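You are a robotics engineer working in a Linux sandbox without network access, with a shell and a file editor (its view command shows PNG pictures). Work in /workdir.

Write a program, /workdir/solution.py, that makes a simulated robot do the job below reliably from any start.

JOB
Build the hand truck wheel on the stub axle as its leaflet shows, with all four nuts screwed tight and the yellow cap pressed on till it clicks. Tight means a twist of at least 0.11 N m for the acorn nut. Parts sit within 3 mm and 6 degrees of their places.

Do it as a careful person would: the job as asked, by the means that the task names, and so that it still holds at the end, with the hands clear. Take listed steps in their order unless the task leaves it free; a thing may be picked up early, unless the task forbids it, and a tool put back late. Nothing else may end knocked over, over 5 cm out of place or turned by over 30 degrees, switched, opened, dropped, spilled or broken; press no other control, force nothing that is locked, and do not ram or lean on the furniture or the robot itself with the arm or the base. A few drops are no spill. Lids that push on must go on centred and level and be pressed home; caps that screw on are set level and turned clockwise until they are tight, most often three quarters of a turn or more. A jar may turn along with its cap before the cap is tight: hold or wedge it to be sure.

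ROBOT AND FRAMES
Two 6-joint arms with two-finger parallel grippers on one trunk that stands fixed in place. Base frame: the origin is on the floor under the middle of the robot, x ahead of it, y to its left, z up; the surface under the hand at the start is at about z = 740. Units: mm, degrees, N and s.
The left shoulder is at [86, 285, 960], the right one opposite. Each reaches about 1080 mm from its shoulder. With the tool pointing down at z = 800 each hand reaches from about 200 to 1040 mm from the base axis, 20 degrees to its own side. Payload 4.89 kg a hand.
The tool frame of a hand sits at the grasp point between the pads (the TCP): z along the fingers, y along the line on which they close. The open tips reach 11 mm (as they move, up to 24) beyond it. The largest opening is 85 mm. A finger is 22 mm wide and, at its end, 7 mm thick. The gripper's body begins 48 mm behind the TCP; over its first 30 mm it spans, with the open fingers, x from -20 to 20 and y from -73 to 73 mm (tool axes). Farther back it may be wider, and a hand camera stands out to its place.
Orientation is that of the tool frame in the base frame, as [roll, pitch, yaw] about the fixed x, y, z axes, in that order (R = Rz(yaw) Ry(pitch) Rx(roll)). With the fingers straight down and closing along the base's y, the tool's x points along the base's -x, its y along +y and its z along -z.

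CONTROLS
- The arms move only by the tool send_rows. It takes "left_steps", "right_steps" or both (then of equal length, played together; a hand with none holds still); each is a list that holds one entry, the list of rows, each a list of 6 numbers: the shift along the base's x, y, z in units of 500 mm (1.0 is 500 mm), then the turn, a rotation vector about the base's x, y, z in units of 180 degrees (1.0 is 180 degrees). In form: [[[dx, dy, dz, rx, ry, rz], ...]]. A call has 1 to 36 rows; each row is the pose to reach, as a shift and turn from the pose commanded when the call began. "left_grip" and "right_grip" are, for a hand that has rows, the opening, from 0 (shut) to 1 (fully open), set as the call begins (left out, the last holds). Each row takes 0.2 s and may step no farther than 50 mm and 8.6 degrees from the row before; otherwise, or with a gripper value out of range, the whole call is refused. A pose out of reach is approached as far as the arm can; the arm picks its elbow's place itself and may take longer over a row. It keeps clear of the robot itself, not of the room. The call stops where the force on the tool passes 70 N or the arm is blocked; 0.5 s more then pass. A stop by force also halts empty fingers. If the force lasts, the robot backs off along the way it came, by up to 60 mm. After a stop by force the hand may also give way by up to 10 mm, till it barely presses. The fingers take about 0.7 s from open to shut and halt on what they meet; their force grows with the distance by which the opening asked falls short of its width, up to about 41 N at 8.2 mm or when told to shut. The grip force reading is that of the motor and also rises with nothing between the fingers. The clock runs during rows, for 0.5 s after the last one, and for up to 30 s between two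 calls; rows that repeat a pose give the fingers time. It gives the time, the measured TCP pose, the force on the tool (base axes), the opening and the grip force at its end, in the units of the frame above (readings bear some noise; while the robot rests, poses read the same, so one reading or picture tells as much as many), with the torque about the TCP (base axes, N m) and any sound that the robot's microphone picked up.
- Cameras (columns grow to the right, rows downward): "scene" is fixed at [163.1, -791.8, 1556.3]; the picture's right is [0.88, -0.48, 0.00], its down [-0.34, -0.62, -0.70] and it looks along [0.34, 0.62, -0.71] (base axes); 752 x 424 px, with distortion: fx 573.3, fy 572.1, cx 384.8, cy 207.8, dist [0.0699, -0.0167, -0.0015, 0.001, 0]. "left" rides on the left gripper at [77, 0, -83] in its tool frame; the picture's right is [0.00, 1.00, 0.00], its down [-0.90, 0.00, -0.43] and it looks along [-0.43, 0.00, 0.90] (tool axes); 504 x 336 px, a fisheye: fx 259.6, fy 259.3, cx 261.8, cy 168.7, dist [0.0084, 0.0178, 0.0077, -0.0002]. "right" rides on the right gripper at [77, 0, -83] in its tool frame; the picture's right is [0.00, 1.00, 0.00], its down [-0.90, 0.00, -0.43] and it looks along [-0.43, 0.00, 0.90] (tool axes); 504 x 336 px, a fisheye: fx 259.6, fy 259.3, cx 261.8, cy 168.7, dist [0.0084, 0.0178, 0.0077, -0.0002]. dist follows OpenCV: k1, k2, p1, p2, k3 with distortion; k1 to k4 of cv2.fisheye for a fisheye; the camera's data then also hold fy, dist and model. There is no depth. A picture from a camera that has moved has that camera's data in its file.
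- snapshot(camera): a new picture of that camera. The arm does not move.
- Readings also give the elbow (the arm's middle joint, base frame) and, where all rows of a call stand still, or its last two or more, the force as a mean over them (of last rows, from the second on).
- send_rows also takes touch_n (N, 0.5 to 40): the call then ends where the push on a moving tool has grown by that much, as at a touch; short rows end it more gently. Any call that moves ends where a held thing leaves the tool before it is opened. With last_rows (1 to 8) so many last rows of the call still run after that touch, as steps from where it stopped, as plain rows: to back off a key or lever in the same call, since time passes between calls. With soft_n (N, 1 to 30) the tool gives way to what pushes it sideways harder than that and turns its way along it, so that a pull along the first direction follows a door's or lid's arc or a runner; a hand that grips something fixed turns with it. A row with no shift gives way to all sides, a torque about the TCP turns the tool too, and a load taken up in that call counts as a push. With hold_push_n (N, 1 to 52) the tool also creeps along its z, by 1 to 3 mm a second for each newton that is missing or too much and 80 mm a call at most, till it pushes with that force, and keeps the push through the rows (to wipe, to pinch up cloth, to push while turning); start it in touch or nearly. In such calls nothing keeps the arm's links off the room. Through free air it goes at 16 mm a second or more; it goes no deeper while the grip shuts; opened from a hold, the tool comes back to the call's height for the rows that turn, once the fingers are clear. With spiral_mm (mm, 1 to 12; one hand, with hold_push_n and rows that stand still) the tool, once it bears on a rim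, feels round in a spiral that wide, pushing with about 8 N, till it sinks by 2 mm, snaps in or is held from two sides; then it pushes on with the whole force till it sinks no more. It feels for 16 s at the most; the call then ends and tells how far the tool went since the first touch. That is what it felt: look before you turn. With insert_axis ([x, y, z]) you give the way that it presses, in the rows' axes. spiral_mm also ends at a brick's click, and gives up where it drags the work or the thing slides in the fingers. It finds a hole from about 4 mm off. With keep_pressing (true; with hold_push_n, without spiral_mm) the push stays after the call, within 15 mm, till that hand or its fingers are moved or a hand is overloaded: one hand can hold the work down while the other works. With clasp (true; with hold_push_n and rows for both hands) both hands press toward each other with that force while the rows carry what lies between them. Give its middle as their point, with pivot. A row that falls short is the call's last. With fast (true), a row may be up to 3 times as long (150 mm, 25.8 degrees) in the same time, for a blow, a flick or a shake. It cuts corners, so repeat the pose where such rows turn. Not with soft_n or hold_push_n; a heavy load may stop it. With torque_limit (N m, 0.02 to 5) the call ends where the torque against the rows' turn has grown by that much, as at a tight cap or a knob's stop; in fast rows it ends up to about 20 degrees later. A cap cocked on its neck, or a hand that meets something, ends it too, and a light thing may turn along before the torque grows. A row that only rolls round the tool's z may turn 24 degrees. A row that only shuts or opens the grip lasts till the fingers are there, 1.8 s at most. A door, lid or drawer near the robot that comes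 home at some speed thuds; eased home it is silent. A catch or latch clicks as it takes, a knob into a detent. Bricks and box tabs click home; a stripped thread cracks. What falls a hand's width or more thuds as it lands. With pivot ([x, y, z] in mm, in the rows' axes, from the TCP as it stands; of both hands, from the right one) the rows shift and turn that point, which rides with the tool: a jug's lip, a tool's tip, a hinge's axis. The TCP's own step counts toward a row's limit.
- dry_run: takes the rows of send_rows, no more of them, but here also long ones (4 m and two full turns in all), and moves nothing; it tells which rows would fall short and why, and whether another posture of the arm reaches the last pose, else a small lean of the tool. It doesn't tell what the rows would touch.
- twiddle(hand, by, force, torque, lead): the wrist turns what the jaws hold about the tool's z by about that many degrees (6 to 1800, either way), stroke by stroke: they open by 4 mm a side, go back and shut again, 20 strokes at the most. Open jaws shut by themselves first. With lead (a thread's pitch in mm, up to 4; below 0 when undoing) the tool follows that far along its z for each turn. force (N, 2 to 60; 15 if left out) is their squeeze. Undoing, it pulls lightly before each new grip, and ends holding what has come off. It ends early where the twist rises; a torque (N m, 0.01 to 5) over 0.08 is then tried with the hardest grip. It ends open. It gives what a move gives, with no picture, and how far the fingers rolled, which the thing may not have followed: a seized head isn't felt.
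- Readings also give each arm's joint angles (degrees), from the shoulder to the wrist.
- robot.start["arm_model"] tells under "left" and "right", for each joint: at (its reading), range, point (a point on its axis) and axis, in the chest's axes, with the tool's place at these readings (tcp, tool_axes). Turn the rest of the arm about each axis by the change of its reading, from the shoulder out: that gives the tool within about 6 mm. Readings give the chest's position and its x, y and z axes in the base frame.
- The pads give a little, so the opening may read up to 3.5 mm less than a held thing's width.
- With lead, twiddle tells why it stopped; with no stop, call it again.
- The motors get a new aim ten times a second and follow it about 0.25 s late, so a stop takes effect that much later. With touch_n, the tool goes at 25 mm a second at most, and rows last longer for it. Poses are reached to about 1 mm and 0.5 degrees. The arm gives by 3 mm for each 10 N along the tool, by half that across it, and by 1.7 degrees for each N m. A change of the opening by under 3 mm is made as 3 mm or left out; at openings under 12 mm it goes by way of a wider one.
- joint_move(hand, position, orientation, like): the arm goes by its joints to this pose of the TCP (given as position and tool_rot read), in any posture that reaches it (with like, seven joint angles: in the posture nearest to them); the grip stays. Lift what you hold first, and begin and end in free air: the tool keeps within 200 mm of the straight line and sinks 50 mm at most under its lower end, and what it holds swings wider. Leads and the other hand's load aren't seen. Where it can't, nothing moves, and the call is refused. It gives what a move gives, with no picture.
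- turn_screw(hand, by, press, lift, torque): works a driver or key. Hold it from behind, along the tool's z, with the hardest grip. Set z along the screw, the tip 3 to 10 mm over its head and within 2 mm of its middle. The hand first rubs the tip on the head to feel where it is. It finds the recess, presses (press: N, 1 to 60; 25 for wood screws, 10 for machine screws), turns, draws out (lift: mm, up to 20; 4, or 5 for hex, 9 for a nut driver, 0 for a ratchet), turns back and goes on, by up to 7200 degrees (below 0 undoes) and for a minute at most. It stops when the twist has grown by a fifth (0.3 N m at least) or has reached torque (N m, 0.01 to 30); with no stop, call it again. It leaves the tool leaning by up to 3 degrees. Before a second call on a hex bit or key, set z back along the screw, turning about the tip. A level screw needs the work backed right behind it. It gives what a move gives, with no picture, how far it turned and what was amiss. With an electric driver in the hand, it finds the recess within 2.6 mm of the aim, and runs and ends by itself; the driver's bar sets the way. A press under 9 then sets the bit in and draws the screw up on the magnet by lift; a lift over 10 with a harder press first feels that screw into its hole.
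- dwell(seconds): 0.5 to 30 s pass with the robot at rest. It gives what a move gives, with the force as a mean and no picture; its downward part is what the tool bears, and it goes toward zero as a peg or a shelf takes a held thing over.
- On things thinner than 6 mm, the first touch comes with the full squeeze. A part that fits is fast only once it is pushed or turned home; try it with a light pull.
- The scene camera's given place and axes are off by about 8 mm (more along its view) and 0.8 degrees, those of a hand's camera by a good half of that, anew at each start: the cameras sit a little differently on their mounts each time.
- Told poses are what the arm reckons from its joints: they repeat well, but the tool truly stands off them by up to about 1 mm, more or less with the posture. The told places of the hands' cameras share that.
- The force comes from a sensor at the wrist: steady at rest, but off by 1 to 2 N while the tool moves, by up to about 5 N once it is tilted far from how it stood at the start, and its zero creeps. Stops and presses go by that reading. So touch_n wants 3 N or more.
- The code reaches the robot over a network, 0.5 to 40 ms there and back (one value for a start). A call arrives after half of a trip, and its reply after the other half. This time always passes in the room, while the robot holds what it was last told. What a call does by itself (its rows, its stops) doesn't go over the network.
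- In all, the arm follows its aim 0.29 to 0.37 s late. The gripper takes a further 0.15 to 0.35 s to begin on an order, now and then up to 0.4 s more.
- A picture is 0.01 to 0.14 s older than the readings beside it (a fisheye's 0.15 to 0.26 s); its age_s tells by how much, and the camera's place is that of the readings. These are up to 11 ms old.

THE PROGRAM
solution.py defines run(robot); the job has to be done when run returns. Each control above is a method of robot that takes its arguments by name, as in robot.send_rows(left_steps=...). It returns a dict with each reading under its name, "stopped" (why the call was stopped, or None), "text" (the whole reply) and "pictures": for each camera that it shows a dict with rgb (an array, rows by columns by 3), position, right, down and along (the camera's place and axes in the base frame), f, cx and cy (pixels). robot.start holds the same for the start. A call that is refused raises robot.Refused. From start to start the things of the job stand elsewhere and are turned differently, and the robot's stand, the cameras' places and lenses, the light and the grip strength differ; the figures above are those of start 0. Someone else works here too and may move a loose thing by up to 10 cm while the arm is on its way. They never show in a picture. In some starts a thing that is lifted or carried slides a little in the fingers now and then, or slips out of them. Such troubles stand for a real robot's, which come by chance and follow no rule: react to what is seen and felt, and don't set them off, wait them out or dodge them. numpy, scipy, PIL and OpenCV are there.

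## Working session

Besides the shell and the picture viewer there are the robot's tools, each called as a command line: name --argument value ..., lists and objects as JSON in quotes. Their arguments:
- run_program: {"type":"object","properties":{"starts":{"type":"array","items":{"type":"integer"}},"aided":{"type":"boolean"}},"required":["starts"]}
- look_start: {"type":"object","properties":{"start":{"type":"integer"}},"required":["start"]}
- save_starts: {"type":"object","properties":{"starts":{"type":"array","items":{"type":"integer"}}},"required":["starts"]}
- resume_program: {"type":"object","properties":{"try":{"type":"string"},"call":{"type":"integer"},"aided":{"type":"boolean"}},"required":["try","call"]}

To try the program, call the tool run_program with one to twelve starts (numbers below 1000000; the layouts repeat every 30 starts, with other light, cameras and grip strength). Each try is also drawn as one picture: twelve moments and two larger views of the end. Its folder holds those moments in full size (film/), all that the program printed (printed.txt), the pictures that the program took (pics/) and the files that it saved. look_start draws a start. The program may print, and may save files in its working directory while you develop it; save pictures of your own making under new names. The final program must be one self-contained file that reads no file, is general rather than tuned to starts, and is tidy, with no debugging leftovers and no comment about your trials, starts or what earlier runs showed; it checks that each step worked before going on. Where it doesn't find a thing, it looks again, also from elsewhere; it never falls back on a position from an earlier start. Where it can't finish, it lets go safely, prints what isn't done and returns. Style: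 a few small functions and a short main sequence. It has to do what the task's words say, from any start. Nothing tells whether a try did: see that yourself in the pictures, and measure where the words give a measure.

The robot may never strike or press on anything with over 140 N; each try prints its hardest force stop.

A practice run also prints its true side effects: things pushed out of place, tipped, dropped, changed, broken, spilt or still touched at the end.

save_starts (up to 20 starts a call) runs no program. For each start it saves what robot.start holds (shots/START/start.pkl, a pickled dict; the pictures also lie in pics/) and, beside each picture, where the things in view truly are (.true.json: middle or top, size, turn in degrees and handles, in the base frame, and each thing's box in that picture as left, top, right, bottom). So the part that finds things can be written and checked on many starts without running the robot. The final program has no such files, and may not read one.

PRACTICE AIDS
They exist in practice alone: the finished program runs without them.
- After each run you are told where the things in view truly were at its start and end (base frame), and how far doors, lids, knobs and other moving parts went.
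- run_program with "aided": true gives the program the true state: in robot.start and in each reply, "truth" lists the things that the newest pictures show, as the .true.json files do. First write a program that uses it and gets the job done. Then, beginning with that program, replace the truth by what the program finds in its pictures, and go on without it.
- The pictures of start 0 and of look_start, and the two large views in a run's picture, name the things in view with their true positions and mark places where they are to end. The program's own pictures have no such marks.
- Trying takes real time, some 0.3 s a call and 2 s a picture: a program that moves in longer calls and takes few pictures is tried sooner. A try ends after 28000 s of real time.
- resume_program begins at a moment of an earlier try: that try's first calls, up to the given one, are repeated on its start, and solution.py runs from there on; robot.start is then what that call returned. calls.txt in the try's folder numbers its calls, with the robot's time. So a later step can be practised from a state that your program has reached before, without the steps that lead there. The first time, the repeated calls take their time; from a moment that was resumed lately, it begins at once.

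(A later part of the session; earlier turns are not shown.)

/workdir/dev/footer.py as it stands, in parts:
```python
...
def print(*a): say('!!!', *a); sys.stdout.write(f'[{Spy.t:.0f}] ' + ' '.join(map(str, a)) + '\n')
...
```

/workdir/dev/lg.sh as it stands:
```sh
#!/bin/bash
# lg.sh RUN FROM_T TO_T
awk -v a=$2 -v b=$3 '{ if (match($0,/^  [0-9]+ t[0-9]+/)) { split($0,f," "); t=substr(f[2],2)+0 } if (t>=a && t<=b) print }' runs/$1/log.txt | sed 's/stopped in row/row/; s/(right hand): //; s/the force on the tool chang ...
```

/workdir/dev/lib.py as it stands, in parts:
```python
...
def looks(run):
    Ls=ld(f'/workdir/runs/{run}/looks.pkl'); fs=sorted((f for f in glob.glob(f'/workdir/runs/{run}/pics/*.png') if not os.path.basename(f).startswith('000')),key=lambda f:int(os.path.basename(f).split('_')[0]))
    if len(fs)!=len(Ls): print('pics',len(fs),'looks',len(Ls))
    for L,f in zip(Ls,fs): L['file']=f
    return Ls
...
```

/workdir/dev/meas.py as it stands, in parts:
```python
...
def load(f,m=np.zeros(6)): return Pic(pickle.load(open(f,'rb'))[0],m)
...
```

```bash
cd /workdir; dev/lg.sh 022_start63 1140 1230 190 | grep -v "travel 1 " | grep -v "look_at.spin" | grep -v "sharp .... washer" | head -50; echo ....; dev/lg.sh 022_start63 1560 1650 190 | grep -v "travel 1 " | grep -v "look_at.spin" | grep -v "sharp .... washer" | head -40
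```

```text
  830 t1146 r travel 24 {'fast': True} p[ 450.2 -520.5 1099.8] F[-0.3  1.6 -0.1] Tz0.02 gap84.8 q[-34, -15, 109, 94, 90, -34]   
  832 t1149 l travel 12 {'fast': True, 'grip': 32} p[569.4 353.1 792.6] F[-0.2 -0.3  0.5] Tz0.03 gap32.0 q[-19, 23, 122, 138, 66, -108]   
  833 t1151 l take.lower 7 {'touch_n': 6} p[569.2 353.2 767.9] F[-0.2 -0.6  0.4] Tz0.04 gap32.0 q[-19, 27, 123, 142, 66, -108]   
  834 t1153 l take.grip 1 {'grip': 0} p[569.2 353.2 768. ] F[ 0.  -0.6  0.3] Tz0.03 gap12.8 q[-19, 27, 123, 142, 66, -108]   
  836 t1158 l travel 27  p[539.6 292.  818.1] F[-0.2  0.5 -0.3] Tz0.06 gap0.0 q[-19, 38, 100, 79, 54, 20] row 26 (left hand): the held thing left the tool; the commanded   
!!! the nut slipped out of the fingers
  837 t1160 l recover.grip 1 {'grip': 23} p[539.6 291.9 818.1] F[-0.2  0.3  0.4] Tz0.05 gap22.8 q[-19, 38, 100, 79, 54, 20]   
  839 t1163 l travel 12 {'fast': True} p[ 450.4  520.3 1100.2] F[-0.5 -0.1  0.3] Tz0.02 gap22.8 q[-34, -15, 109, 94, 90, -33]   
  841 t1168 r travel 22 {'fast': True, 'grip': 85} p[528.9 274.6 930.2] F[-0.5  0.8  0.3] Tz0.02 gap84.8 q[47, 53, 44, 97, 90, -133]   
EXAMINE nut [547.18 246.29 751.  ] 0.63 for nut
  846 t1173 r travel 7 {'fast': True, 'grip': 85} p[547.4 246.  820. ] F[-0.3  0.3  0.5] Tz0.03 gap84.8 q[44, 55, 56, 111, 90, -46]   
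 MEASURE #849 merit 16.3 sharp 1.58 nut c[548.44 243.89 747.29] tilt 95.4 yaw 28.1 dir 109 | err [ 0.44 -1.11  0.29] true tilt 98 yaw 22.0
 FIT recognise #849 moved [-0.03 -0.45  0.  ] turned [-0. -0.  1.] len 421 sharp 1.47 nut c[548.61 243.45 747.5 ] tilt 90.0 yaw 19.6 dir 110 | err [ 0.61 -1.55  0.5 ] true tilt 98 yaw 22.0
TAKE nut [548.61 243.45 747.5 ] aside=False
  851 t1177 r travel 8 {'fast': True, 'grip': 32} p[552.4 232.8 792.8] F[0.3 0.9 0.2] Tz0.07 gap32.4 q[37, 52, 73, 133, 66, -71]   
  852 t1180 r take.lower 7 {'touch_n': 6} p[552.5 232.7 767.9] F[ 0.1  1.2 -0.2] Tz0.06 gap32.4 q[37, 54, 73, 135, 66, -72]   
  853 t1182 r take.grip 1 {'grip': 0} p[554.2 231.9 774.8] F[0.7 0.4 0.1] Tz0.06 gap0.0 q[36, 53, 74, 135, 66, -72] row 1 the held thing left the tool; the commanded   
  854 t1183 r take.grip 1 {'grip': 32} p[554.2 231.9 774.8] F[ 0.1  0.9 -0.4] Tz0.04 gap32.0 q[36, 53, 74, 135, 66, -72]   
!!! the fingers missed the nut
EXAMINE nut [629.18 136.29 751.  ] 0.64 for nut
  856 t1185 r travel 2  p[554.5 232.1 822.8] F[ 0.1  0.9 -0.6] Tz0.05 gap32.0 q[36, 49, 73, 131, 66, -72]   
  857 t1187 r travel 7 {'fast': True, 'grip': 85} p[629.3 136.3 819.6] F[-0.3  0.9  0.3] Tz0.01 gap85.2 q[35, 51, 64, 115, 90, -55]   
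 MEASURE #860 merit 13.7 sharp 1.21 nut c[631.46 134.35 748.35] tilt 87.5 yaw 39.5 dir 134 | err [ 0.46 -1.65  1.35] true tilt 98 yaw -136.0
 FIT recognise #860 moved [0.01 0.39 0.  ] turned [-0.    0.   -0.32] len 440 sharp 1.18 nut c[631.43 134.68 747.5 ] tilt 90.0 yaw 43.9 dir 134 | err [ 0.43 -1.32  0.5 ] true tilt 98 yaw -13
TAKE nut [631.43 134.68 747.5 ] aside=False
  862 t1192 r travel 12 {'fast': True, 'grip': 32} p[639.2 126.5 793.1] F[ 0.4  0.6 -0.3] Tz0.07 gap32.0 q[26, 54, 63, 110, 66, -109]   
  863 t1194 r take.lower 7 {'touch_n': 6} p[639.5 126.8 768.2] F[0.4 0.8 0.4] Tz0.08 gap32.0 q[26, 56, 64, 112, 66, -109]   
  864 t1196 r take.grip 1 {'grip': 0} p[641.1 125.3 774.3] F[ 1.1 -3.9 12.1] Tz0.11 gap0.0 q[26, 56, 64, 112, 66, -109]   
  865 t1198 r take.grip 1 {'grip': 32} p[641.  125.1 774.5] F[0.5 0.6 0. ] Tz0.07 gap32.0 q[26, 56, 63, 111, 66, -109]   
!!! the fingers missed the nut
EXAMINE nut [559.18 252.29 751.  ] 0.61 for nut
  867 t1199 r travel 2  p[639.1 126.5 822.4] F[ 0.5  0.8 -0.2] Tz0.09 gap32.0 q[26, 52, 62, 107, 66, -109]   
  868 t1201 r travel 8 {'fast': True, 'grip': 85} p[558.8 252.4 819.7] F[-0.3  0.5 -0.4] Tz0.01 gap84.8 q[44, 57, 52, 109, 90, -91]   
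 MEASURE #871 merit 14.8 sharp 1.42 nut c[556.44 248.78 747.66] tilt 97.3 yaw 22.5 dir 102 | err [ 0.44 -1.22  0.66] true tilt 98 yaw 103.0
 FIT recognise #871 moved [ 0.19 -0.6   0.  ] turned [ 0.    0.   -0.26] len 434 sharp 1.38 nut c[556.59 248.09 747.5 ] tilt 90.0 yaw 11.4 dir 101 | err [ 0.59 -1.91  0.5 ] true tilt 98 yaw 
TAKE nut [556.59 248.09 747.5 ] aside=False
  873 t1206 r travel 8 {'fast': True, 'grip': 32} p[559.2 237.2 793.4] F[0.3 0.5 0. ] Tz0.05 gap32.0 q[37, 52, 74, 137, 68, -62]   
  874 t1208 r take.lower 7 {'touch_n': 6} p[559.2 237.1 768.3] F[0.1 0.7 0. ] Tz0.06 gap32.0 q[37, 54, 74, 140, 68, -62]   
  875 t1210 r take.grip 1 {'grip': 0} p[559.9 236.4 773.8] F[-0.9 -4.6  9.8] Tz0.08 gap0.0 q[37, 53, 74, 139, 68, -62]   
  876 t1211 r take.grip 1 {'grip': 32} p[559.8 236.4 774. ] F[ 0.4  0.7 -0.4] Tz0.04 gap32.0 q[37, 53, 74, 139, 68, -62]   
!!! the fingers missed the nut
EXAMINE nut [629.18 134.29 751.  ] 0.66 for nut
  878 t1213 r travel 2  p[559.5 237.3 822.6] F[ 0.2  0.9 -0.4] Tz0.04 gap32.0 q[37, 50, 74, 134, 68, -62]   
  879 t1215 r travel 7 {'fast': True, 'grip': 85} p[629.  134.2 819.9] F[-0.1  0.9  0.4] Tz0.01 gap85.2 q[34, 51, 64, 115, 90, -56]   
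 MEASURE #882 merit 13.6 sharp 1.21 nut c[630.93 135.92 748.08] tilt 87.6 yaw 43.8 dir 138 | err [ 0.93 -2.08  1.08] true tilt 98 yaw -132.0
 FIT recognise #882 moved [-0.05  0.24  0.  ] turned [0.   0.   0.13] len 439 sharp 1.19 nut c[630.91 136.17 747.5 ] tilt 90.0 yaw 48.2 dir 138 | err [ 0.91 -1.83  0.5 ] true tilt 98 yaw -13
TAKE nut [630.91 136.17 747.5 ] aside=False
  884 t1220 r travel 12 {'fast': True, 'grip': 32} p[639.1 128.7 792.5] F[0.4 0.4 0.1] Tz0.06 gap32.8 q[27, 56, 60, 106, 67, -114]   
  885 t1222 r take.lower 7 {'touch_n': 6} p[639.5 128.9 767.4] F[1.  0.8 0.5] Tz0.12 gap32.8 q[27, 57, 61, 109, 67, -113]   
  886 t1224 r take.grip 1 {'grip': 0} p[640.8 128.2 772.2] F[ 1.6 -0.9  9.2] Tz0.07 gap7.6 q[27, 57, 61, 108, 67, -114]   
....
 MEASURE #1100 merit 12.3 sharp 1.15 nut c[ 734.12 -384.65  752.62] tilt 0.0 yaw 1.1 dir -180 | err [ 199.12 -209.65  -68.38] true tilt 0 yaw -169.0
EXAMINE nut [459.85 258.56 747.5 ] 0.00 for nut
  1102 t1566 r travel 21 {'fast': True, 'grip': 85} p[459.5 259.1 816.7] F[0.5 0.3 0.3] Tz0.02 gap85.2 q[50, 50, 66, 116, 90, 5]   
 MEASURE #1105 merit 15.2 sharp 1.33 nut c[459.61 257.58 748.16] tilt 88.4 yaw 88.9 dir -178 | err [ 1.61 -1.42  1.16] true tilt 98 yaw 92.0
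 FIT recognise #1105 moved [-0.09  0.13  0.  ] turned [ 0.   -0.    0.28] len 451 sharp 1.34 nut c[459.52 257.77 747.5 ] tilt 90.0 yaw 92.0 dir -178 | err [ 1.52 -1.23  0.5 ] true tilt 98 ya
TAKE nut [459.52 257.77 747.5 ] aside=False
  1108 t1571 r travel 7 {'fast': True, 'grip': 32} p[470.6 258.3 792.6] F[0.7 0.7 0.3] Tz0.09 gap31.6 q[44, 62, 45, 88, 74, -141]   
  1109 t1573 r take.lower 7 {'touch_n': 6} p[470.7 258.1 767.9] F[0.9 0.8 1.1] Tz0.08 gap31.6 q[44, 63, 46, 90, 74, -141]   
  1110 t1575 r take.grip 1 {'grip': 0} p[473.1 257.7 773.7] F[ 4.1 -2.8 12.3] Tz0.09 gap0.0 q[44, 63, 46, 90, 74, -141]   
  1111 t1576 r take.grip 1 {'grip': 32} p[473.1 257.6 773.9] F[0.4 0.6 0.6] Tz0.07 gap32.0 q[44, 63, 46, 90, 74, -141]   
!!! the fingers missed the nut
EXAMINE washer [ 729.2  -392.61  755.96] 1.00 for nut
  1113 t1578 r travel 2  p[471.2 258.5 828.2] F[1.1 0.6 0.6] Tz0.06 gap32.0 q[44, 60, 44, 84, 74, -141]   
  1114 t1583 r travel 22 {'fast': True, 'grip': 85} p[ 729.  -392.7  824.3] F[-0.2  1.1  0.4] Tz0.02 gap84.8 q[-9, 35, 92, 128, 90, 126]   
 MEASURE #1117 merit 10.9 sharp 1.02 nut c[ 730.25 -386.23  757.11] tilt 83.0 yaw 130.0 dir -95 | err [ 195.25 -211.23  -63.89] true tilt 0 yaw -169.0
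EXAMINE nut [ 827.2  -438.61  751.  ] 0.19 for nut
  1120 t1589 r travel 9 {'fast': True, 'grip': 85} p[ 798.8 -467.4  862.8] F[-0.5  0.4 -0.4] Tz-0.01 gap84.8 q[-20, 37, 88, 134, 72, 116]   
EXAMINE cap [ 355.39 -127.62  751.  ] 1.00 for nut
  1125 t1595 r travel 16 {'fast': True, 'grip': 85} p[ 354.5 -127.8  819.2] F[0.  0.8 0.3] Tz0.01 gap84.8 q[26, 9, 136, 144, 90, 71]   
EXAMINE nut [459.52 257.77 747.5 ] 0.00 for nut
  1130 t1600 r travel 13 {'fast': True, 'grip': 85} p[459.3 258.3 816.2] F[0.1 0.2 0.3] Tz0.0 gap84.8 q[50, 50, 67, 117, 90, 140]   
 MEASURE #1133 merit 15.4 sharp 1.31 nut c[457.01 257.38 748.08] tilt 89.8 yaw 100.6 dir -169 | err [ 1.01 -1.62  1.08] true tilt 98 yaw 95.0
 FIT recognise #1133 moved [ 0.12 -0.24  0.  ] turned [-0.   -0.    0.43] len 448 sharp 1.29 nut c[457.11 257.23 747.5 ] tilt 90.0 yaw 101.3 dir -169 | err [ 1.11 -1.77  0.5 ] true tilt 98 y
TAKE nut [457.11 257.23 747.5 ] aside=False
  1135 t1606 r travel 15 {'fast': True, 'grip': 32} p[467.6 259.5 793.9] F[0.5 0.4 0.9] Tz0.06 gap32.0 q[45, 64, 40, 83, 77, -148]   
  1136 t1608 r take.lower 7 {'touch_n': 6} p[468.6 259.8 768.6] F[0.1 0.7 1.1] Tz0.07 gap32.0 q[45, 66, 41, 85, 77, -148]   
  1137 t1610 r take.grip 1 {'grip': 0} p[470.  260.  772.7] F[2.6 1.1 8.4] Tz0.07 gap7.2 q[45, 65, 41, 85, 77, -148]   
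  1138 t1612 r take.grip 1 {'grip': 32} p[470.4 260.1 774.1] F[0.3 0.3 0.8] Tz0.06 gap32.0 q[45, 66, 40, 84, 77, -148]   
!!! the fingers missed the nut
EXAMINE washer [ 729.2  -392.61  751.  ] 0.91 for nut
  1140 t1614 r travel 2  p[467.9 259.2 826.1] F[0.6 1.  0.7] Tz0.07 gap32.0 q[45, 62, 39, 80, 77, -148]   
  1141 t1618 r travel 21 {'fast': True, 'grip': 85} p[ 729.7 -393.1  819.8] F[-0.2  0.6  0.3] Tz0.02 gap85.2 q[-9, 36, 92, 128, 90, -9]   
 MEASURE #1144 merit 12.0 sharp 1.12 nut c[ 724.56 -393.13  752.15] tilt 82.6 yaw 154.2 dir 10 | err [ 189.56 -218.13  -68.85] true tilt 0 yaw -169.0
EXAMINE cap [ 355.39 -125.62  751.  ] 1.00 for nut
  1146 t1625 r travel 15 {'fast': True, 'grip': 85} p[ 355.  -125.5  819.9] F[0.1 0.3 0.7] Tz0.01 gap85.2 q[26, 9, 135, 144, 90, -109]   
EXAMINE nut [457.11 257.23 747.5 ] 0.00 for nut
  1151 t1630 r travel 13 {'fast': True, 'grip': 85} p[457.1 257.2 816.1] F[0.1 0.7 0.4] Tz0.01 gap85.2 q[50, 50, 67, 117, 90, -40]   
 MEASURE #1154 merit 14.2 sharp 1.22 nut c[454.59 270.38 748.08] tilt 89.5 yaw 86.0 dir 177 | err [ 1.59 -1.62  1.08] true tilt 98 yaw -178.0
 FIT recognise #1154 moved [0.21 0.18 0.  ] turned [-0.   -0.   -0.15] len 416 sharp 1.23 nut c[454.8  270.53 747.5 ] tilt 90.0 yaw 86.8 dir 177 | err [ 1.8  -1.47  0.5 ] true tilt 98 yaw -1
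TAKE nut [454.8  270.53 747.5 ] aside=False
```

```bash
cd /workdir; dev/lg.sh 022_start65 410 445 200 | grep -v "travel 1 " | grep -v "look_at.spin" | grep -v "sharp .... washer" | head -30; echo ....; dev/lg.sh 022_start65 622 650 200 | grep -v "travel 1 " | grep -v "look_at.spin" | grep -v "sharp .... washer" | head -24; echo ....; dev/lg.sh 022_start65 858 930 200 | grep -v "travel 1 " | grep -v "look_at.spin" | grep -v "sharp .... washer" | head -50
```

```text
  339 t412 r travel 8  p[461.8 -32.8 862.6] F[-0.7  0.9  0.2] Tz-0.01 gap13.1 q[30, 20, 111, 131, 90, -42]   
  340 t413 r travel 3 {'grip': 25} p[541.  -57.9 879.7] F[0.1 0.3 0.7] Tz0.0 gap25.3 q[24, 23, 102, 126, 90, -56]   
DROP nut [541.01 -57.8  852.95] [([445.0, 23.0, 752.0], 0), ([392.0, 325.0, 747.0], 90), ([647.0, 333.0, 747.0], 90), ([802.0, 297.0, 747.0], 90)]
!!! DROP nut at [541. -58. 853.]
  343 t416 r recover.grip 1 {'grip': 23} p[540.9 -57.9 879.7] F[ 0.1 -0.1  0.3] Tz-0.01 gap22.1 q[24, 23, 102, 126, 90, -56]   
  346 t419 r travel 6 {'fast': True, 'grip': 85} p[540.9 -58.4 929.9] F[-0.8 -0.4 -0.2] Tz-0.02 gap84.8 q[24, 20, 99, 119, 90, -66]   
EXAMINE nut [649.48 336.02 751.  ] 0.95 for nut
  351 t424 r travel 13 {'fast': True, 'grip': 85} p[649.  313.  815.7] F[-0.6  0.9  0.6] Tz-0.03 gap84.8 q[39, 67, 38, 118, 75, -49]   
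 MEASURE #354 merit 14.9 sharp 1.39 nut c[648.22 333.32 748.09] tilt 91.5 yaw 48.4 dir 53 | err [1.22 0.32 1.09] true tilt 90 yaw -39.0
 FIT recognise #354 moved [-0.19  0.73  0.  ] turned [-0.   0.   1.1] len 460 sharp 1.26 nut c[648.21 333.91 747.5 ] tilt 90.0 yaw -35.8 dir 54 | err [1.21 0.91 0.5 ] true tilt 90 yaw -39.0
TAKE nut [648.21 333.91 747.5 ] aside=False
  356 t430 r travel 11 {'fast': True, 'grip': 32} p[642.5 325.3 793.2] F[0.3 1.8 0.7] Tz-0.07 gap31.7 q[42, 65, 50, 140, 85, -11]   
  357 t433 r take.lower 7 {'touch_n': 6} p[642.5 324.9 768.4] F[0.2 0.5 0.4] Tz-0.04 gap31.7 q[42, 67, 50, 142, 85, -11]   
  358 t434 r take.grip 1 {'grip': 0} p[641.6 324.8 768.2] F[ 0.8  1.3 -0.1] Tz-0.02 gap13.1 q[43, 67, 50, 142, 85, -11]   
  360 t440 r travel 24  p[423.  189.4 777. ] F[-1.1 -1.9  3.3] Tz-0.22 gap13.1 q[32, 57, 71, 82, 37, 38]   
  361 t441 r let_go.lower 5 {'touch_n': 4} p[423.1 189.5 762.2] F[-1.5 -1.9  6.6] Tz-0.13 gap13.1 q[32, 58, 71, 84, 37, 38]   
  362 t442 r let_go.grip 1 {'grip': 27} p[423.1 189.4 760.2] F[-1.3 -1.2  3. ] Tz-0.15 gap27.2 q[32, 58, 71, 84, 37, 38]   
EXAMINE nut [405.25 199.83 749.61] 1.00 for nut
....
  465 t622 r take.grip 1 {'grip': 0} p[655.9 149.5 767.4] F[0.4 1.2 1.6] Tz0.0 gap13.1 q[34, 58, 58, 117, 90, -28]   
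  467 t625 r travel 12  p[561.1 -72.1 880.3] F[0.3 0.9 0.1] Tz-0.01 gap13.1 q[22, 24, 101, 125, 90, -62]   
  468 t626 r travel 3 {'grip': 25} p[ 537.1 -126.9  880.1] F[-0.7  0.1  0.3] Tz0.0 gap25.3 q[18, 18, 110, 128, 90, -70]   
DROP nut [ 537.33 -126.95  852.85] [([445.0, 23.0, 752.0], 0), ([392.0, 325.0, 747.0], 90), ([553.0, -90.0, 831.0], 1)]
!!! DROP nut at [ 537. -127.  853.]
  471 t629 r recover.grip 1 {'grip': 23} p[ 537.2 -126.8  880.1] F[-0.8  0.   0.2] Tz0.01 gap22.1 q[18, 18, 110, 128, 90, -70]   
  473 t631 r travel 5 {'fast': True, 'grip': 85} p[ 537.1 -127.   883.1] F[-0.4  0.8 -0.4] Tz0.0 gap84.8 q[18, 18, 109, 128, 90, -70]   
 FIT match #474 moved [-0.45  0.85  0.  ] turned [ 0.    0.   -0.49] len 142 sharp 2.17 (([565.03, -99.13, 773.  ]), (-6.4), ([565.0, -100.0, 799.0], 83.0))
 WHEEL #474 True [565.03 -99.13 740.  ] yaw -6.4 ([565.0, -100.0, 799.0], -7.0)
 FIT is_on #474 moved [0.81 0.4  7.53] turned [0.02 0.21 0.  ] len 229 sharp 1.02 nut c[ 536.17 -122.43  828.53] tilt 0.2 yaw -6.4 dir 174 | err [-16.83 -32.43  -2.47] true tilt 1 yaw 1.0
  476 t635 r travel 9 {'fast': True, 'grip': 25} p[ 535.6 -122.8  868.5] F[0.  0.8 0.4] Tz0.01 gap25.3 q[18, 20, 110, 130, 90, 25]   
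  477 t637 r grip_on_site.lower 7 {'touch_n': 6} p[ 535.7 -122.9  843.6] F[-0.4  1.2  1.4] Tz-0.01 gap25.3 q[18, 22, 111, 133, 90, 25]   
  478 t638 r grip_on_site.grip 1 {'grip': 0} p[ 535.6 -123.1  843.5] F[-0.6  0.2  1.4] Tz-0.02 gap7.7 q[18, 22, 111, 133, 90, 25]   
  479 t639 r grip_on_site.grip 1 {'grip': 25} p[ 535.6 -123.1  843.5] F[-0.3  0.9  1.3] Tz0.0 gap24.8 q[18, 22, 111, 133, 90, 25]   
  482 t643 r travel 6 {'fast': True, 'grip': 85} p[ 537.9 -126.5  930.7] F[ 0.3  0.6 -0.6] Tz0.01 gap85.1 q[18, 14, 106, 121, 90, 18]   
EXAMINE nut [572.33 -45.95 747.5 ] 0.61 for nut
  487 t648 r travel 9 {'fast': True, 'grip': 85} p[571.7 -46.  866. ] F[0.1 0.6 0.4] Tz0.01 gap85.1 q[24, 28, 97, 126, 90, -156]   
EXAMINE nut [393.48 326.02 751.  ] 0.93 for nut
....
  614 t858 r tighten.spin 1  p[ 534.  -121.4  845.3] F[-3.1  3.4  0.7] Tz0.16 gap13.1 q[18, 22, 110, 130, 89, -79]   
  615 t859 r tighten.spin 1  p[ 533.8 -121.1  845.3] F[-4.6  3.9  0.2] Tz0.18 gap13.1 q[18, 22, 110, 130, 89, -77]   
  616 t860 r tighten.spin 1  p[ 533.5 -120.9  845.5] F[-4.5  3.5  0.3] Tz0.19 gap13.1 q[18, 22, 110, 130, 88, -74]   
  617 t860 r tighten.spin 1  p[ 533.6 -121.   845.6] F[-3.2  5.7  0.1] Tz0.22 gap13.1 q[18, 22, 110, 130, 88, -72]   
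  618 t861 r tighten.spin 1  p[ 534.4 -122.3  845.6] F[-3.1  0.6  0.1] Tz0.08 gap13.1 q[18, 22, 110, 130, 89, -74]   
  619 t862 r tighten.spin 1  p[ 534.7 -122.8  845.6] F[ 0.4 -0.3 -0.6] Tz-0.04 gap13.1 q[18, 22, 110, 130, 89, -76]   
 TWIST 1.000 idle 0.008
SCREWED 2178.7741839114087
  620 t863 r mount.grip 1 {'grip': 22} p[ 534.7 -122.8  845.6] F[ 0.1  0.5 -0.7] Tz0.0 gap22.1 q[18, 22, 110, 130, 89, -76]   
==== mount (Step(kind='nut', seat=69.5, entry=85, ledge=0.0, drive=7.5, stud=1),) call 620 t863 collar[927. 426.]0.72 collar[925.  46.]0.21 nut[ 223. -490.]0.19 collar[ 514. -105.]0.28 washer[ 735. -2
EXAMINE nut [582.01 -80.8  747.5 ] 0.46 for nut
  623 t867 r travel 7 {'fast': True, 'grip': 85} p[582.4 -80.6 866.2] F[-1.3  0.4  0.6] Tz-0.01 gap84.8 q[20, 27, 100, 126, 90, -25]   
 MEASURE #626 merit 11.6 sharp 1.15 nut c[575.68 -86.9  765.56] tilt 0.0 yaw 30.5 dir -180 | err [-21.32  -5.9  -55.44] true tilt 0 yaw -147.0
TAKE nut [575.68 -86.9  765.56] aside=False
!!! there is no way to grip the nut
EXAMINE nut [564.33 -51.95 765.5 ] 0.46 for nut
  629 t872 r travel 7 {'fast': True, 'grip': 85} p[563.9 -52.1 884.1] F[0.1 0.5 0.3] Tz-0.02 gap84.8 q[24, 26, 98, 124, 90, -156]   
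 MEASURE #632 merit 10.8 sharp 1.12 nut c[541.29 -61.39 758.41] tilt 0.0 yaw -2.1 dir -180 | err [-11.71  28.61 -72.59] true tilt 1 yaw -6.0
EXAMINE nut [556.33 -55.95 783.5 ] 0.46 for nut
  635 t877 r travel 7 {'fast': True, 'grip': 85} p[556.3 -55.5 902.2] F[0.5 1.  0.6] Tz-0.03 gap84.8 q[24, 23, 98, 121, 90, -111]   
 MEASURE #638 merit 11.2 sharp 1.24 nut c[563.44 -49.27 745.89] tilt 0.0 yaw 2.5 dir -180 | err [-33.56  31.73 -75.11] true tilt 0 yaw -147.0
 FIT recognise #638 moved [-1.16 -1.37  0.  ] turned [0.   0.   0.12] len 255 sharp 1.17 nut c[562.28 -50.64 751.5 ] tilt 0.0 yaw 2.6 dir -180 | err [-34.72  30.36 -69.5 ] true tilt 0 yaw -147.0
TAKE nut [562.28 -50.64 751.5 ] aside=False
!!! there is no way to grip the nut
EXAMINE nut [ 608.01 -128.8   747.5 ] 0.44 for nut
  640 t882 r travel 9 {'fast': True, 'grip': 85} p[ 608.1 -129.2  866.4] F[0.  0.8 0.9] Tz-0.01 gap84.8 q[15, 26, 100, 126, 90, 60]   
 MEASURE #643 merit 15.2 sharp 1.58 nut c[ 603.25 -103.53  747.03] tilt 0.0 yaw 36.3 dir -180 | err [  6.25 -22.53 -73.97] true tilt 0 yaw -147.0
 FIT recognise #643 moved [-0.89 -1.72  0.  ] turned [0.   0.   0.61] len 301 sharp 1.54 nut c[ 602.36 -105.25  751.5 ] tilt 0.0 yaw 37.0 dir -180 | err [  5.36 -24.25 -69.5 ] true tilt 0 yaw -147.0
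TAKE nut [ 602.36 -105.25  751.5 ] aside=False
!!! there is no way to grip the nut
EXAMINE washer [ 734.54 -282.77  751.  ] 0.69 for nut
  645 t887 r travel 9 {'fast': True, 'grip': 85} p[ 735.2 -282.7  819.2] F[-1.   0.3  0.7] Tz0.0 gap84.8 q[0, 38, 89, 126, 90, -90]   
 MEASURE #648 merit 13.1 sharp 1.23 nut c[ 728.99 -280.97  752.97] tilt 83.4 yaw -78.0 dir 80 | err [ 131.99 -199.97  -68.03] true tilt 0 yaw -147.0
EXAMINE nut [444.33  32.05 751.  ] 0.33 for nut
  650 t893 r travel 14 {'fast': True, 'grip': 85} p[444.   32.8 820.7] F[-0.2  0.3  0.7] Tz-0.01 gap84.8 q[37, 28, 106, 134, 90, -53]   
 MEASURE #653 merit 14.1 sharp 1.29 nut c[445.86  23.45 752.82] tilt 0.0 yaw 25.5 dir -180 | err [0.86 0.45 0.82] true tilt 0 yaw -4.0
 FIT recognise #653 moved [0.31 0.32 0.  ] turned [ 0.    0.   -0.21] len 393 sharp 1.26 nut c[446.17  23.77 751.5 ] tilt 0.0 yaw 25.3 dir -180 | err [ 1.17  0.77 -0.5 ] true tilt 0 yaw -4.0
TAKE nut [446.17  23.77 751.5 ] aside=False
  655 t897 r travel 6 {'fast': True, 'grip': 32} p[446.4  23.3 792. ] F[-0.1  0.4  0. ] Tz-0.01 gap32.0 q[36, 30, 108, 138, 90, 71]   
  656 t899 r take.lower 7 {'touch_n': 6} p[446.   23.1 766.9] F[-0.1  0.6  1.2] Tz0.0 gap32.0 q[36, 33, 109, 142, 90, 71]   
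  657 t901 r take.grip 1 {'grip': 0} p[446.   23.1 766.8] F[0.  0.6 0.9] Tz-0.01 gap12.8 q[36, 33, 109, 142, 90, 71]   
  659 t904 r travel 12  p[540.9 -69.6 879.9] F[-0.2  1.1 -0.5] Tz-0.02 gap12.8 q[23, 22, 104, 126, 90, 30]   
 FIT aim #660 moved [0.12 0.63 1.07] turned [-0.15  1.47 -0.01] len 0 sharp 0 nut c[541.38 -68.92 865.67] tilt 1.3 yaw -7.1 dir -177 | err [1.38 0.08 1.67] true tilt 0 yaw 23.0
 FIT match #660 moved [ 0.27 -0.47  0.  ] turned [0.   0.   0.27] len 146 sharp 2.55 (([ 565.74, -100.44,  773.  ]), (-12.6), ([565.0, -101.0, 799.0], 77.0))
 WHEEL #660 True [ 565.74 -100.44  740.  ] yaw -12.6 ([565.0, -101.0, 799.0], -13.0)
  661 t905 r aim 1  p[544.6 -69.2 878.7] F[ 0.1 -0.4 -0.4] Tz-0.01 gap12.8 q[23, 23, 104, 128, 90, 36]   
  662 t907 r slip_on.lower 14 {'touch_n': 7} p[544.9 -68.3 859.8] F[-1.   1.4  2.5] Tz-0.03 gap12.8 q[23, 24, 105, 131, 90, 36] row 7 TOUCH   
  663 t909 r mount.slip_on 1 {'hold_push_n': 10, 'spiral_mm': 4} p[544. -68. 853.] F[ 0.3  0.6 -0.7] Tz-0.02 gap12.8 q[24, 25, 105, 131, 91, 36] row 1 it sank and bears again, or is held from two  
!!! the nut does not go on
  664 t910 r let_go.lower 36 {'touch_n': 4} p[543.9 -67.9 850.7] F[0.4 0.7 0.3] Tz-0.03 gap12.8 q[24, 25, 105, 131, 91, 36] row 3 TOUCH   
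```

```bash
cd /workdir; grep -n "EXAMINE\|MEASURE\|====\|DROP" runs/022_start62/log.txt | sed -n '/DROP hub/,$p' | cut -c1-170 | head -24; grep -n "EXAMINE\|MEASURE\|====\|DROP" runs/022_start60/log.txt | sed -n '/DROP hub/,$p' | cut -c1-170 | head -24
```

```text
156:DROP hub [ 714.33 -199.51  852.95] [([582.0, -732.0, 766.0], 180)]
157:!!! DROP hub at [ 714. -200.  853.]
164:EXAMINE rim [ 806.26 -587.41  751.  ] 0.94 for hub
167: MEASURE #227 merit 23.3 sharp 0.96 hub c[ 809.35 -588.86  774.1 ] tilt 0.0 yaw 39.8 dir -180 | err [227.35 143.14   8.1 ] true tilt 180 yaw 155.0
168: MEASURE #227 merit 46.3 sharp 1.82 rim c[ 808.73 -588.82  746.75] tilt 0.0 yaw 43.5 dir -180 | err [-0.27  1.18  0.75] true tilt 0 yaw -137.0
181:EXAMINE rim [ 806.26 -587.41  751.  ] 0.94 for hub
184: MEASURE #259 merit 24.2 sharp 0.99 hub c[ 809.23 -588.78  775.  ] tilt 0.0 yaw 60.7 dir -180 | err [227.23 143.22   9.  ] true tilt 180 yaw 155.0
185: MEASURE #259 merit 47.9 sharp 1.88 rim c[ 808.95 -588.99  746.41] tilt 0.0 yaw 42.0 dir -180 | err [-0.05  1.01  0.41] true tilt 0 yaw -137.0
187:EXAMINE tire [ 508.09 -154.91  751.  ] 0.83 for hub
199:EXAMINE rim [ 808.26 -587.41  751.  ] 0.95 for hub
202: MEASURE #291 merit 24.1 sharp 0.99 hub c[ 809.36 -589.11  773.46] tilt 0.0 yaw 39.5 dir -180 | err [227.36 142.89   7.46] true tilt 180 yaw 155.0
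203: MEASURE #291 merit 47.6 sharp 1.87 rim c[ 809.02 -589.08  746.19] tilt 0.0 yaw 42.4 dir -180 | err [0.02 0.92 0.19] true tilt 0 yaw -137.0
205:EXAMINE tire [ 520.26 -155.41  751.  ] 0.92 for hub
219:EXAMINE rim [ 806.26 -587.41  751.  ] 0.95 for hub
222: MEASURE #328 merit 25.9 sharp 1.06 hub c[ 809.6  -589.15  774.93] tilt 0.0 yaw 19.9 dir -180 | err [227.6  142.85   8.93] true tilt 180 yaw 155.0
223: MEASURE #328 merit 46.8 sharp 1.84 rim c[ 809.11 -589.04  745.92] tilt 0.0 yaw 43.6 dir -180 | err [ 0.11  0.96 -0.08] true tilt 0 yaw -137.0
225:EXAMINE tire [ 518.26 -155.41  751.  ] 0.89 for hub
237:EXAMINE rim [ 808.26 -587.41  751.  ] 0.95 for hub
240: MEASURE #360 merit 25.0 sharp 1.03 hub c[ 809.54 -589.53  774.64] tilt 0.0 yaw 25.1 dir -180 | err [227.54 142.47   8.64] true tilt 180 yaw 155.0
241: MEASURE #360 merit 47.1 sharp 1.85 rim c[ 809.3  -589.    746.34] tilt 0.0 yaw 44.0 dir -180 | err [0.3  1.   0.34] true tilt 0 yaw -137.0
243:EXAMINE tire [ 518.26 -157.41  751.  ] 0.91 for hub
257:EXAMINE rim [ 806.26 -587.41  751.  ] 0.95 for hub
260: MEASURE #397 merit 24.9 sharp 1.02 hub c[ 809.08 -589.57  774.67] tilt 0.0 yaw 65.9 dir -180 | err [227.08 142.43   8.67] true tilt 180 yaw 155.0
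261: MEASURE #397 merit 46.0 sharp 1.81 rim c[ 808.95 -589.05  745.94] tilt 0.0 yaw 43.7 dir -180 | err [-0.05  0.95 -0.06] true tilt 0 yaw -137.0
112:DROP hub [565.76 -99.75 853.05] [([344.0, -83.0, 766.0], 180)]
113:!!! DROP hub at [ 566. -100.  853.]
120:EXAMINE rim [ 437.76 -295.75  751.  ] 0.95 for hub
123: MEASURE #169 merit 24.6 sharp 1.01 hub c[ 433.37 -299.85  771.99] tilt 0.0 yaw -4.0 dir -180 | err [  89.37 -216.85    5.99] true tilt 180 yaw 43.0
124: MEASURE #169 merit 45.9 sharp 1.79 rim c[ 433.08 -299.91  746.  ] tilt 0.0 yaw 69.6 dir -180 | err [ 0.08  1.09 -0.  ] true tilt 0 yaw 69.0
137:EXAMINE hub [317.75 -97.17 751.  ] 0.82 for hub
140:EXAMINE hub [355.75 -59.17 751.  ] 0.49 for hub
143: MEASURE #206 merit 33.2 sharp 1.88 hub c[344.53 -82.4  765.61] tilt 180.0 yaw 179.9 dir 180 | err [ 0.53  0.6  -0.39] true tilt 180 yaw 43.0
147:EXAMINE rim [ 437.41 -299.51  751.  ] 0.79 for hub
150: MEASURE #211 merit 24.0 sharp 0.99 hub c[ 433.47 -300.53  772.07] tilt 0.0 yaw 50.7 dir -180 | err [  89.47 -217.53    6.07] true tilt 180 yaw 43.0
151: MEASURE #211 merit 46.8 sharp 1.83 rim c[ 433.28 -300.37  746.48] tilt 0.0 yaw 69.9 dir -180 | err [0.28 0.63 0.48] true tilt 0 yaw 69.0
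153:EXAMINE hub [344.55 -82.49 766.5 ] 0.00 for hub
156: MEASURE #216 merit 25.0 sharp 1.01 hub c[351.15 -89.14 797.77] tilt 0.0 yaw 21.8 dir -180 | err [ 7.15 -6.14 31.77] true tilt 180 yaw 43.0
157:EXAMINE hub [ 374.55 -106.49  751.  ] 0.27 for hub
160:EXAMINE hub [352.55 -38.49 751.  ] 0.41 for hub
163:EXAMINE tire [657.41 140.49 751.  ] 0.91 for hub
166:EXAMINE tire [211.41 320.49 751.  ] 0.29 for hub
181:EXAMINE rim [ 437.41 -299.51  751.  ] 0.80 for hub
184: MEASURE #269 merit 24.5 sharp 1.01 hub c[ 433.35 -299.87  772.71] tilt 0.0 yaw -3.5 dir -180 | err [  89.35 -216.87    6.71] true tilt 180 yaw 43.0
185: MEASURE #269 merit 46.4 sharp 1.81 rim c[ 433.15 -300.01  746.62] tilt 0.0 yaw 68.4 dir -180 | err [0.15 0.99 0.62] true tilt 0 yaw 69.0
187:EXAMINE hub [335.41 -89.51 751.  ] 0.31 for hub
190: MEASURE #274 merit 24.7 sharp 1.00 hub c[348.15 -79.59 778.35] tilt 0.0 yaw 66.8 dir -180 | err [ 4.15  3.41 12.35] true tilt 180 yaw 43.0
191: MEASURE #274 merit 26.6 sharp 1.04 rim c[360.89 -94.33 749.28] tilt 0.0 yaw 71.4 dir -180 | err [-72.11 206.67   3.28] true tilt 0 yaw 69.0
192:EXAMINE hub [361.41 -91.51 751.  ] 0.53 for hub
```

View /workdir/runs/022_start62/film.png

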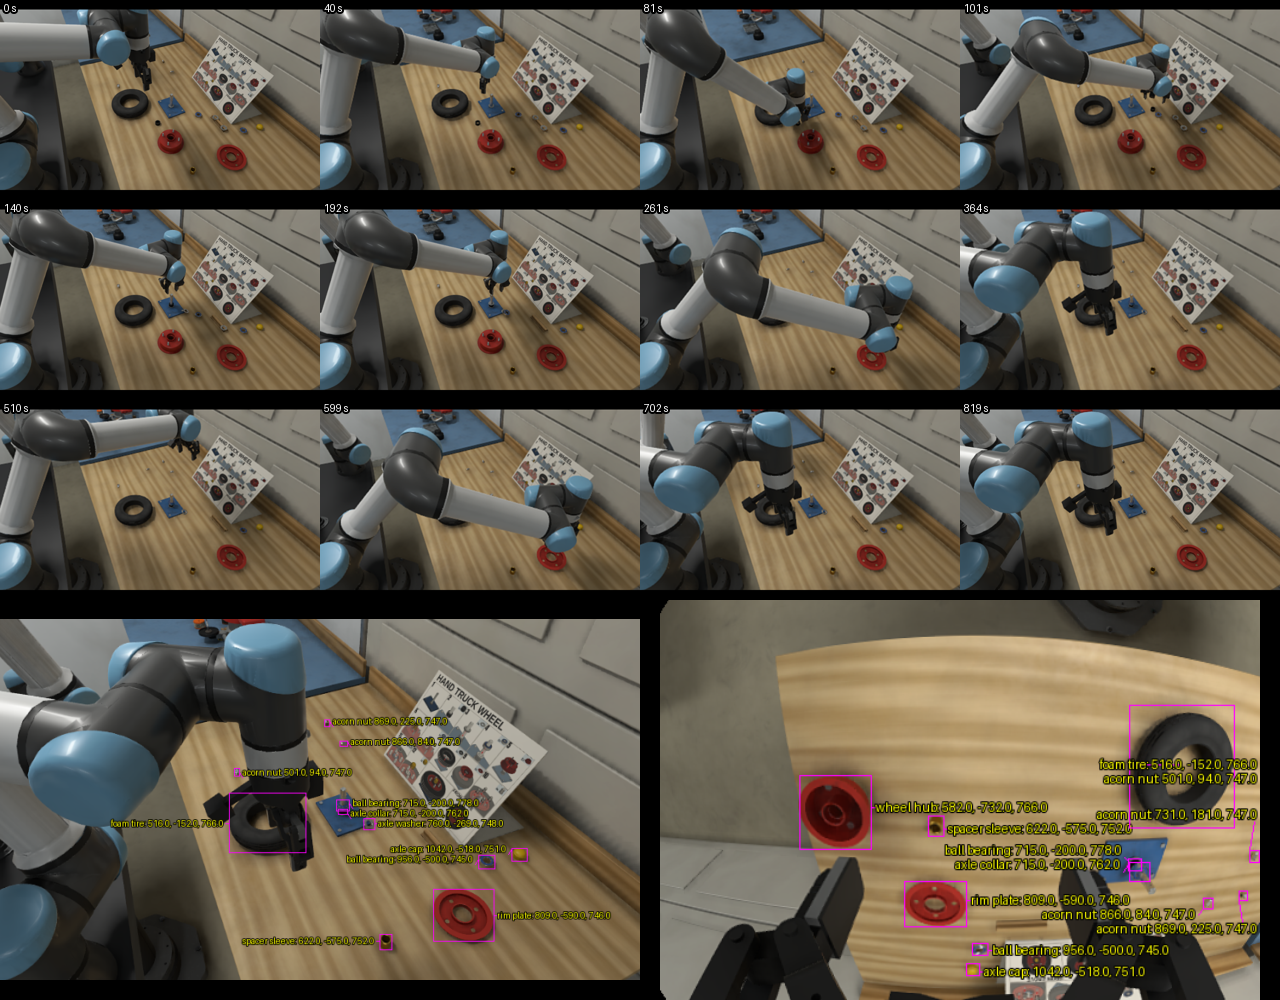

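```bash
cd /workdir; cat > /tmp/a.py <<'EOF'
import pickle,glob,os
from PIL import Image
run='022_start60'
Ls=pickle.load(open(f'runs/{run}/looks.pkl','rb'))
fs=sorted((f for f in glob.glob(f'runs/{run}/pics/*.png') if not os.path.basename(f).startswith('000')),key=lambda f:int(os.path.basename(f).split('_')[0]))
print(len(fs),len(Ls))
sel=[f for L,f in zip(Ls,fs) if L['n'] in (204,206,214,216)]
print(sel)
ims=[Image.open(f).resize((756,504),Image.LANCZOS) for f in sel]
o=Image.new('RGB',(1512,1008))
for i,m in enumerate(ims): o.paste(m,(756*(i%2),504*(i//2)))
o.save('out/hubunder.png')
EOF
python3 /tmp/a.py; cat dev/x_flip.py | head -30
```

```text
174 174
['runs/022_start60/pics/234_right.png', 'runs/022_start60/pics/236_right.png', 'runs/022_start60/pics/245_right.png', 'runs/022_start60/pics/247_right.png']

def _run(robot):
    cell = Cell(robot); arm = cell.right
    cell.left.travel(cell.left.rest, down())
    def tryit(f):
        try: f()
        except Trouble as e: say('TROUBLE', e, arm.reply['text'])
    for dz in (120,):
        for yaw in (0, 135, 180):
            tryit(lambda: arm.travel(np.array([600., 150, 1000]), down(90), grip=13))
            tryit(lambda: arm.travel(np.array([588.1, 183.9, 761.9 + dz]), down(150, -65), grip=13))
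            tryit(lambda: arm.move([(arm.at + 38.5 * Z, arm.tool)], grip=27))
            say('roll', arm.roll(arm.at, arm.tool), arm.roll(np.array([605., 174, 821 + dz]), down(yaw)))
            if abs(arm.roll(np.array([605., 174, 821 + dz]), down(yaw))) < 168:
                tryit(lambda: arm.travel(np.array([605., 174, 821 + dz]), down(yaw), grip=85))
    say(robot.robot.dry_run(right_steps=[[[0, 0, -.1, 0, 0, 0], [-.6, .4, -.1, 0, 0, .5]]]))
```

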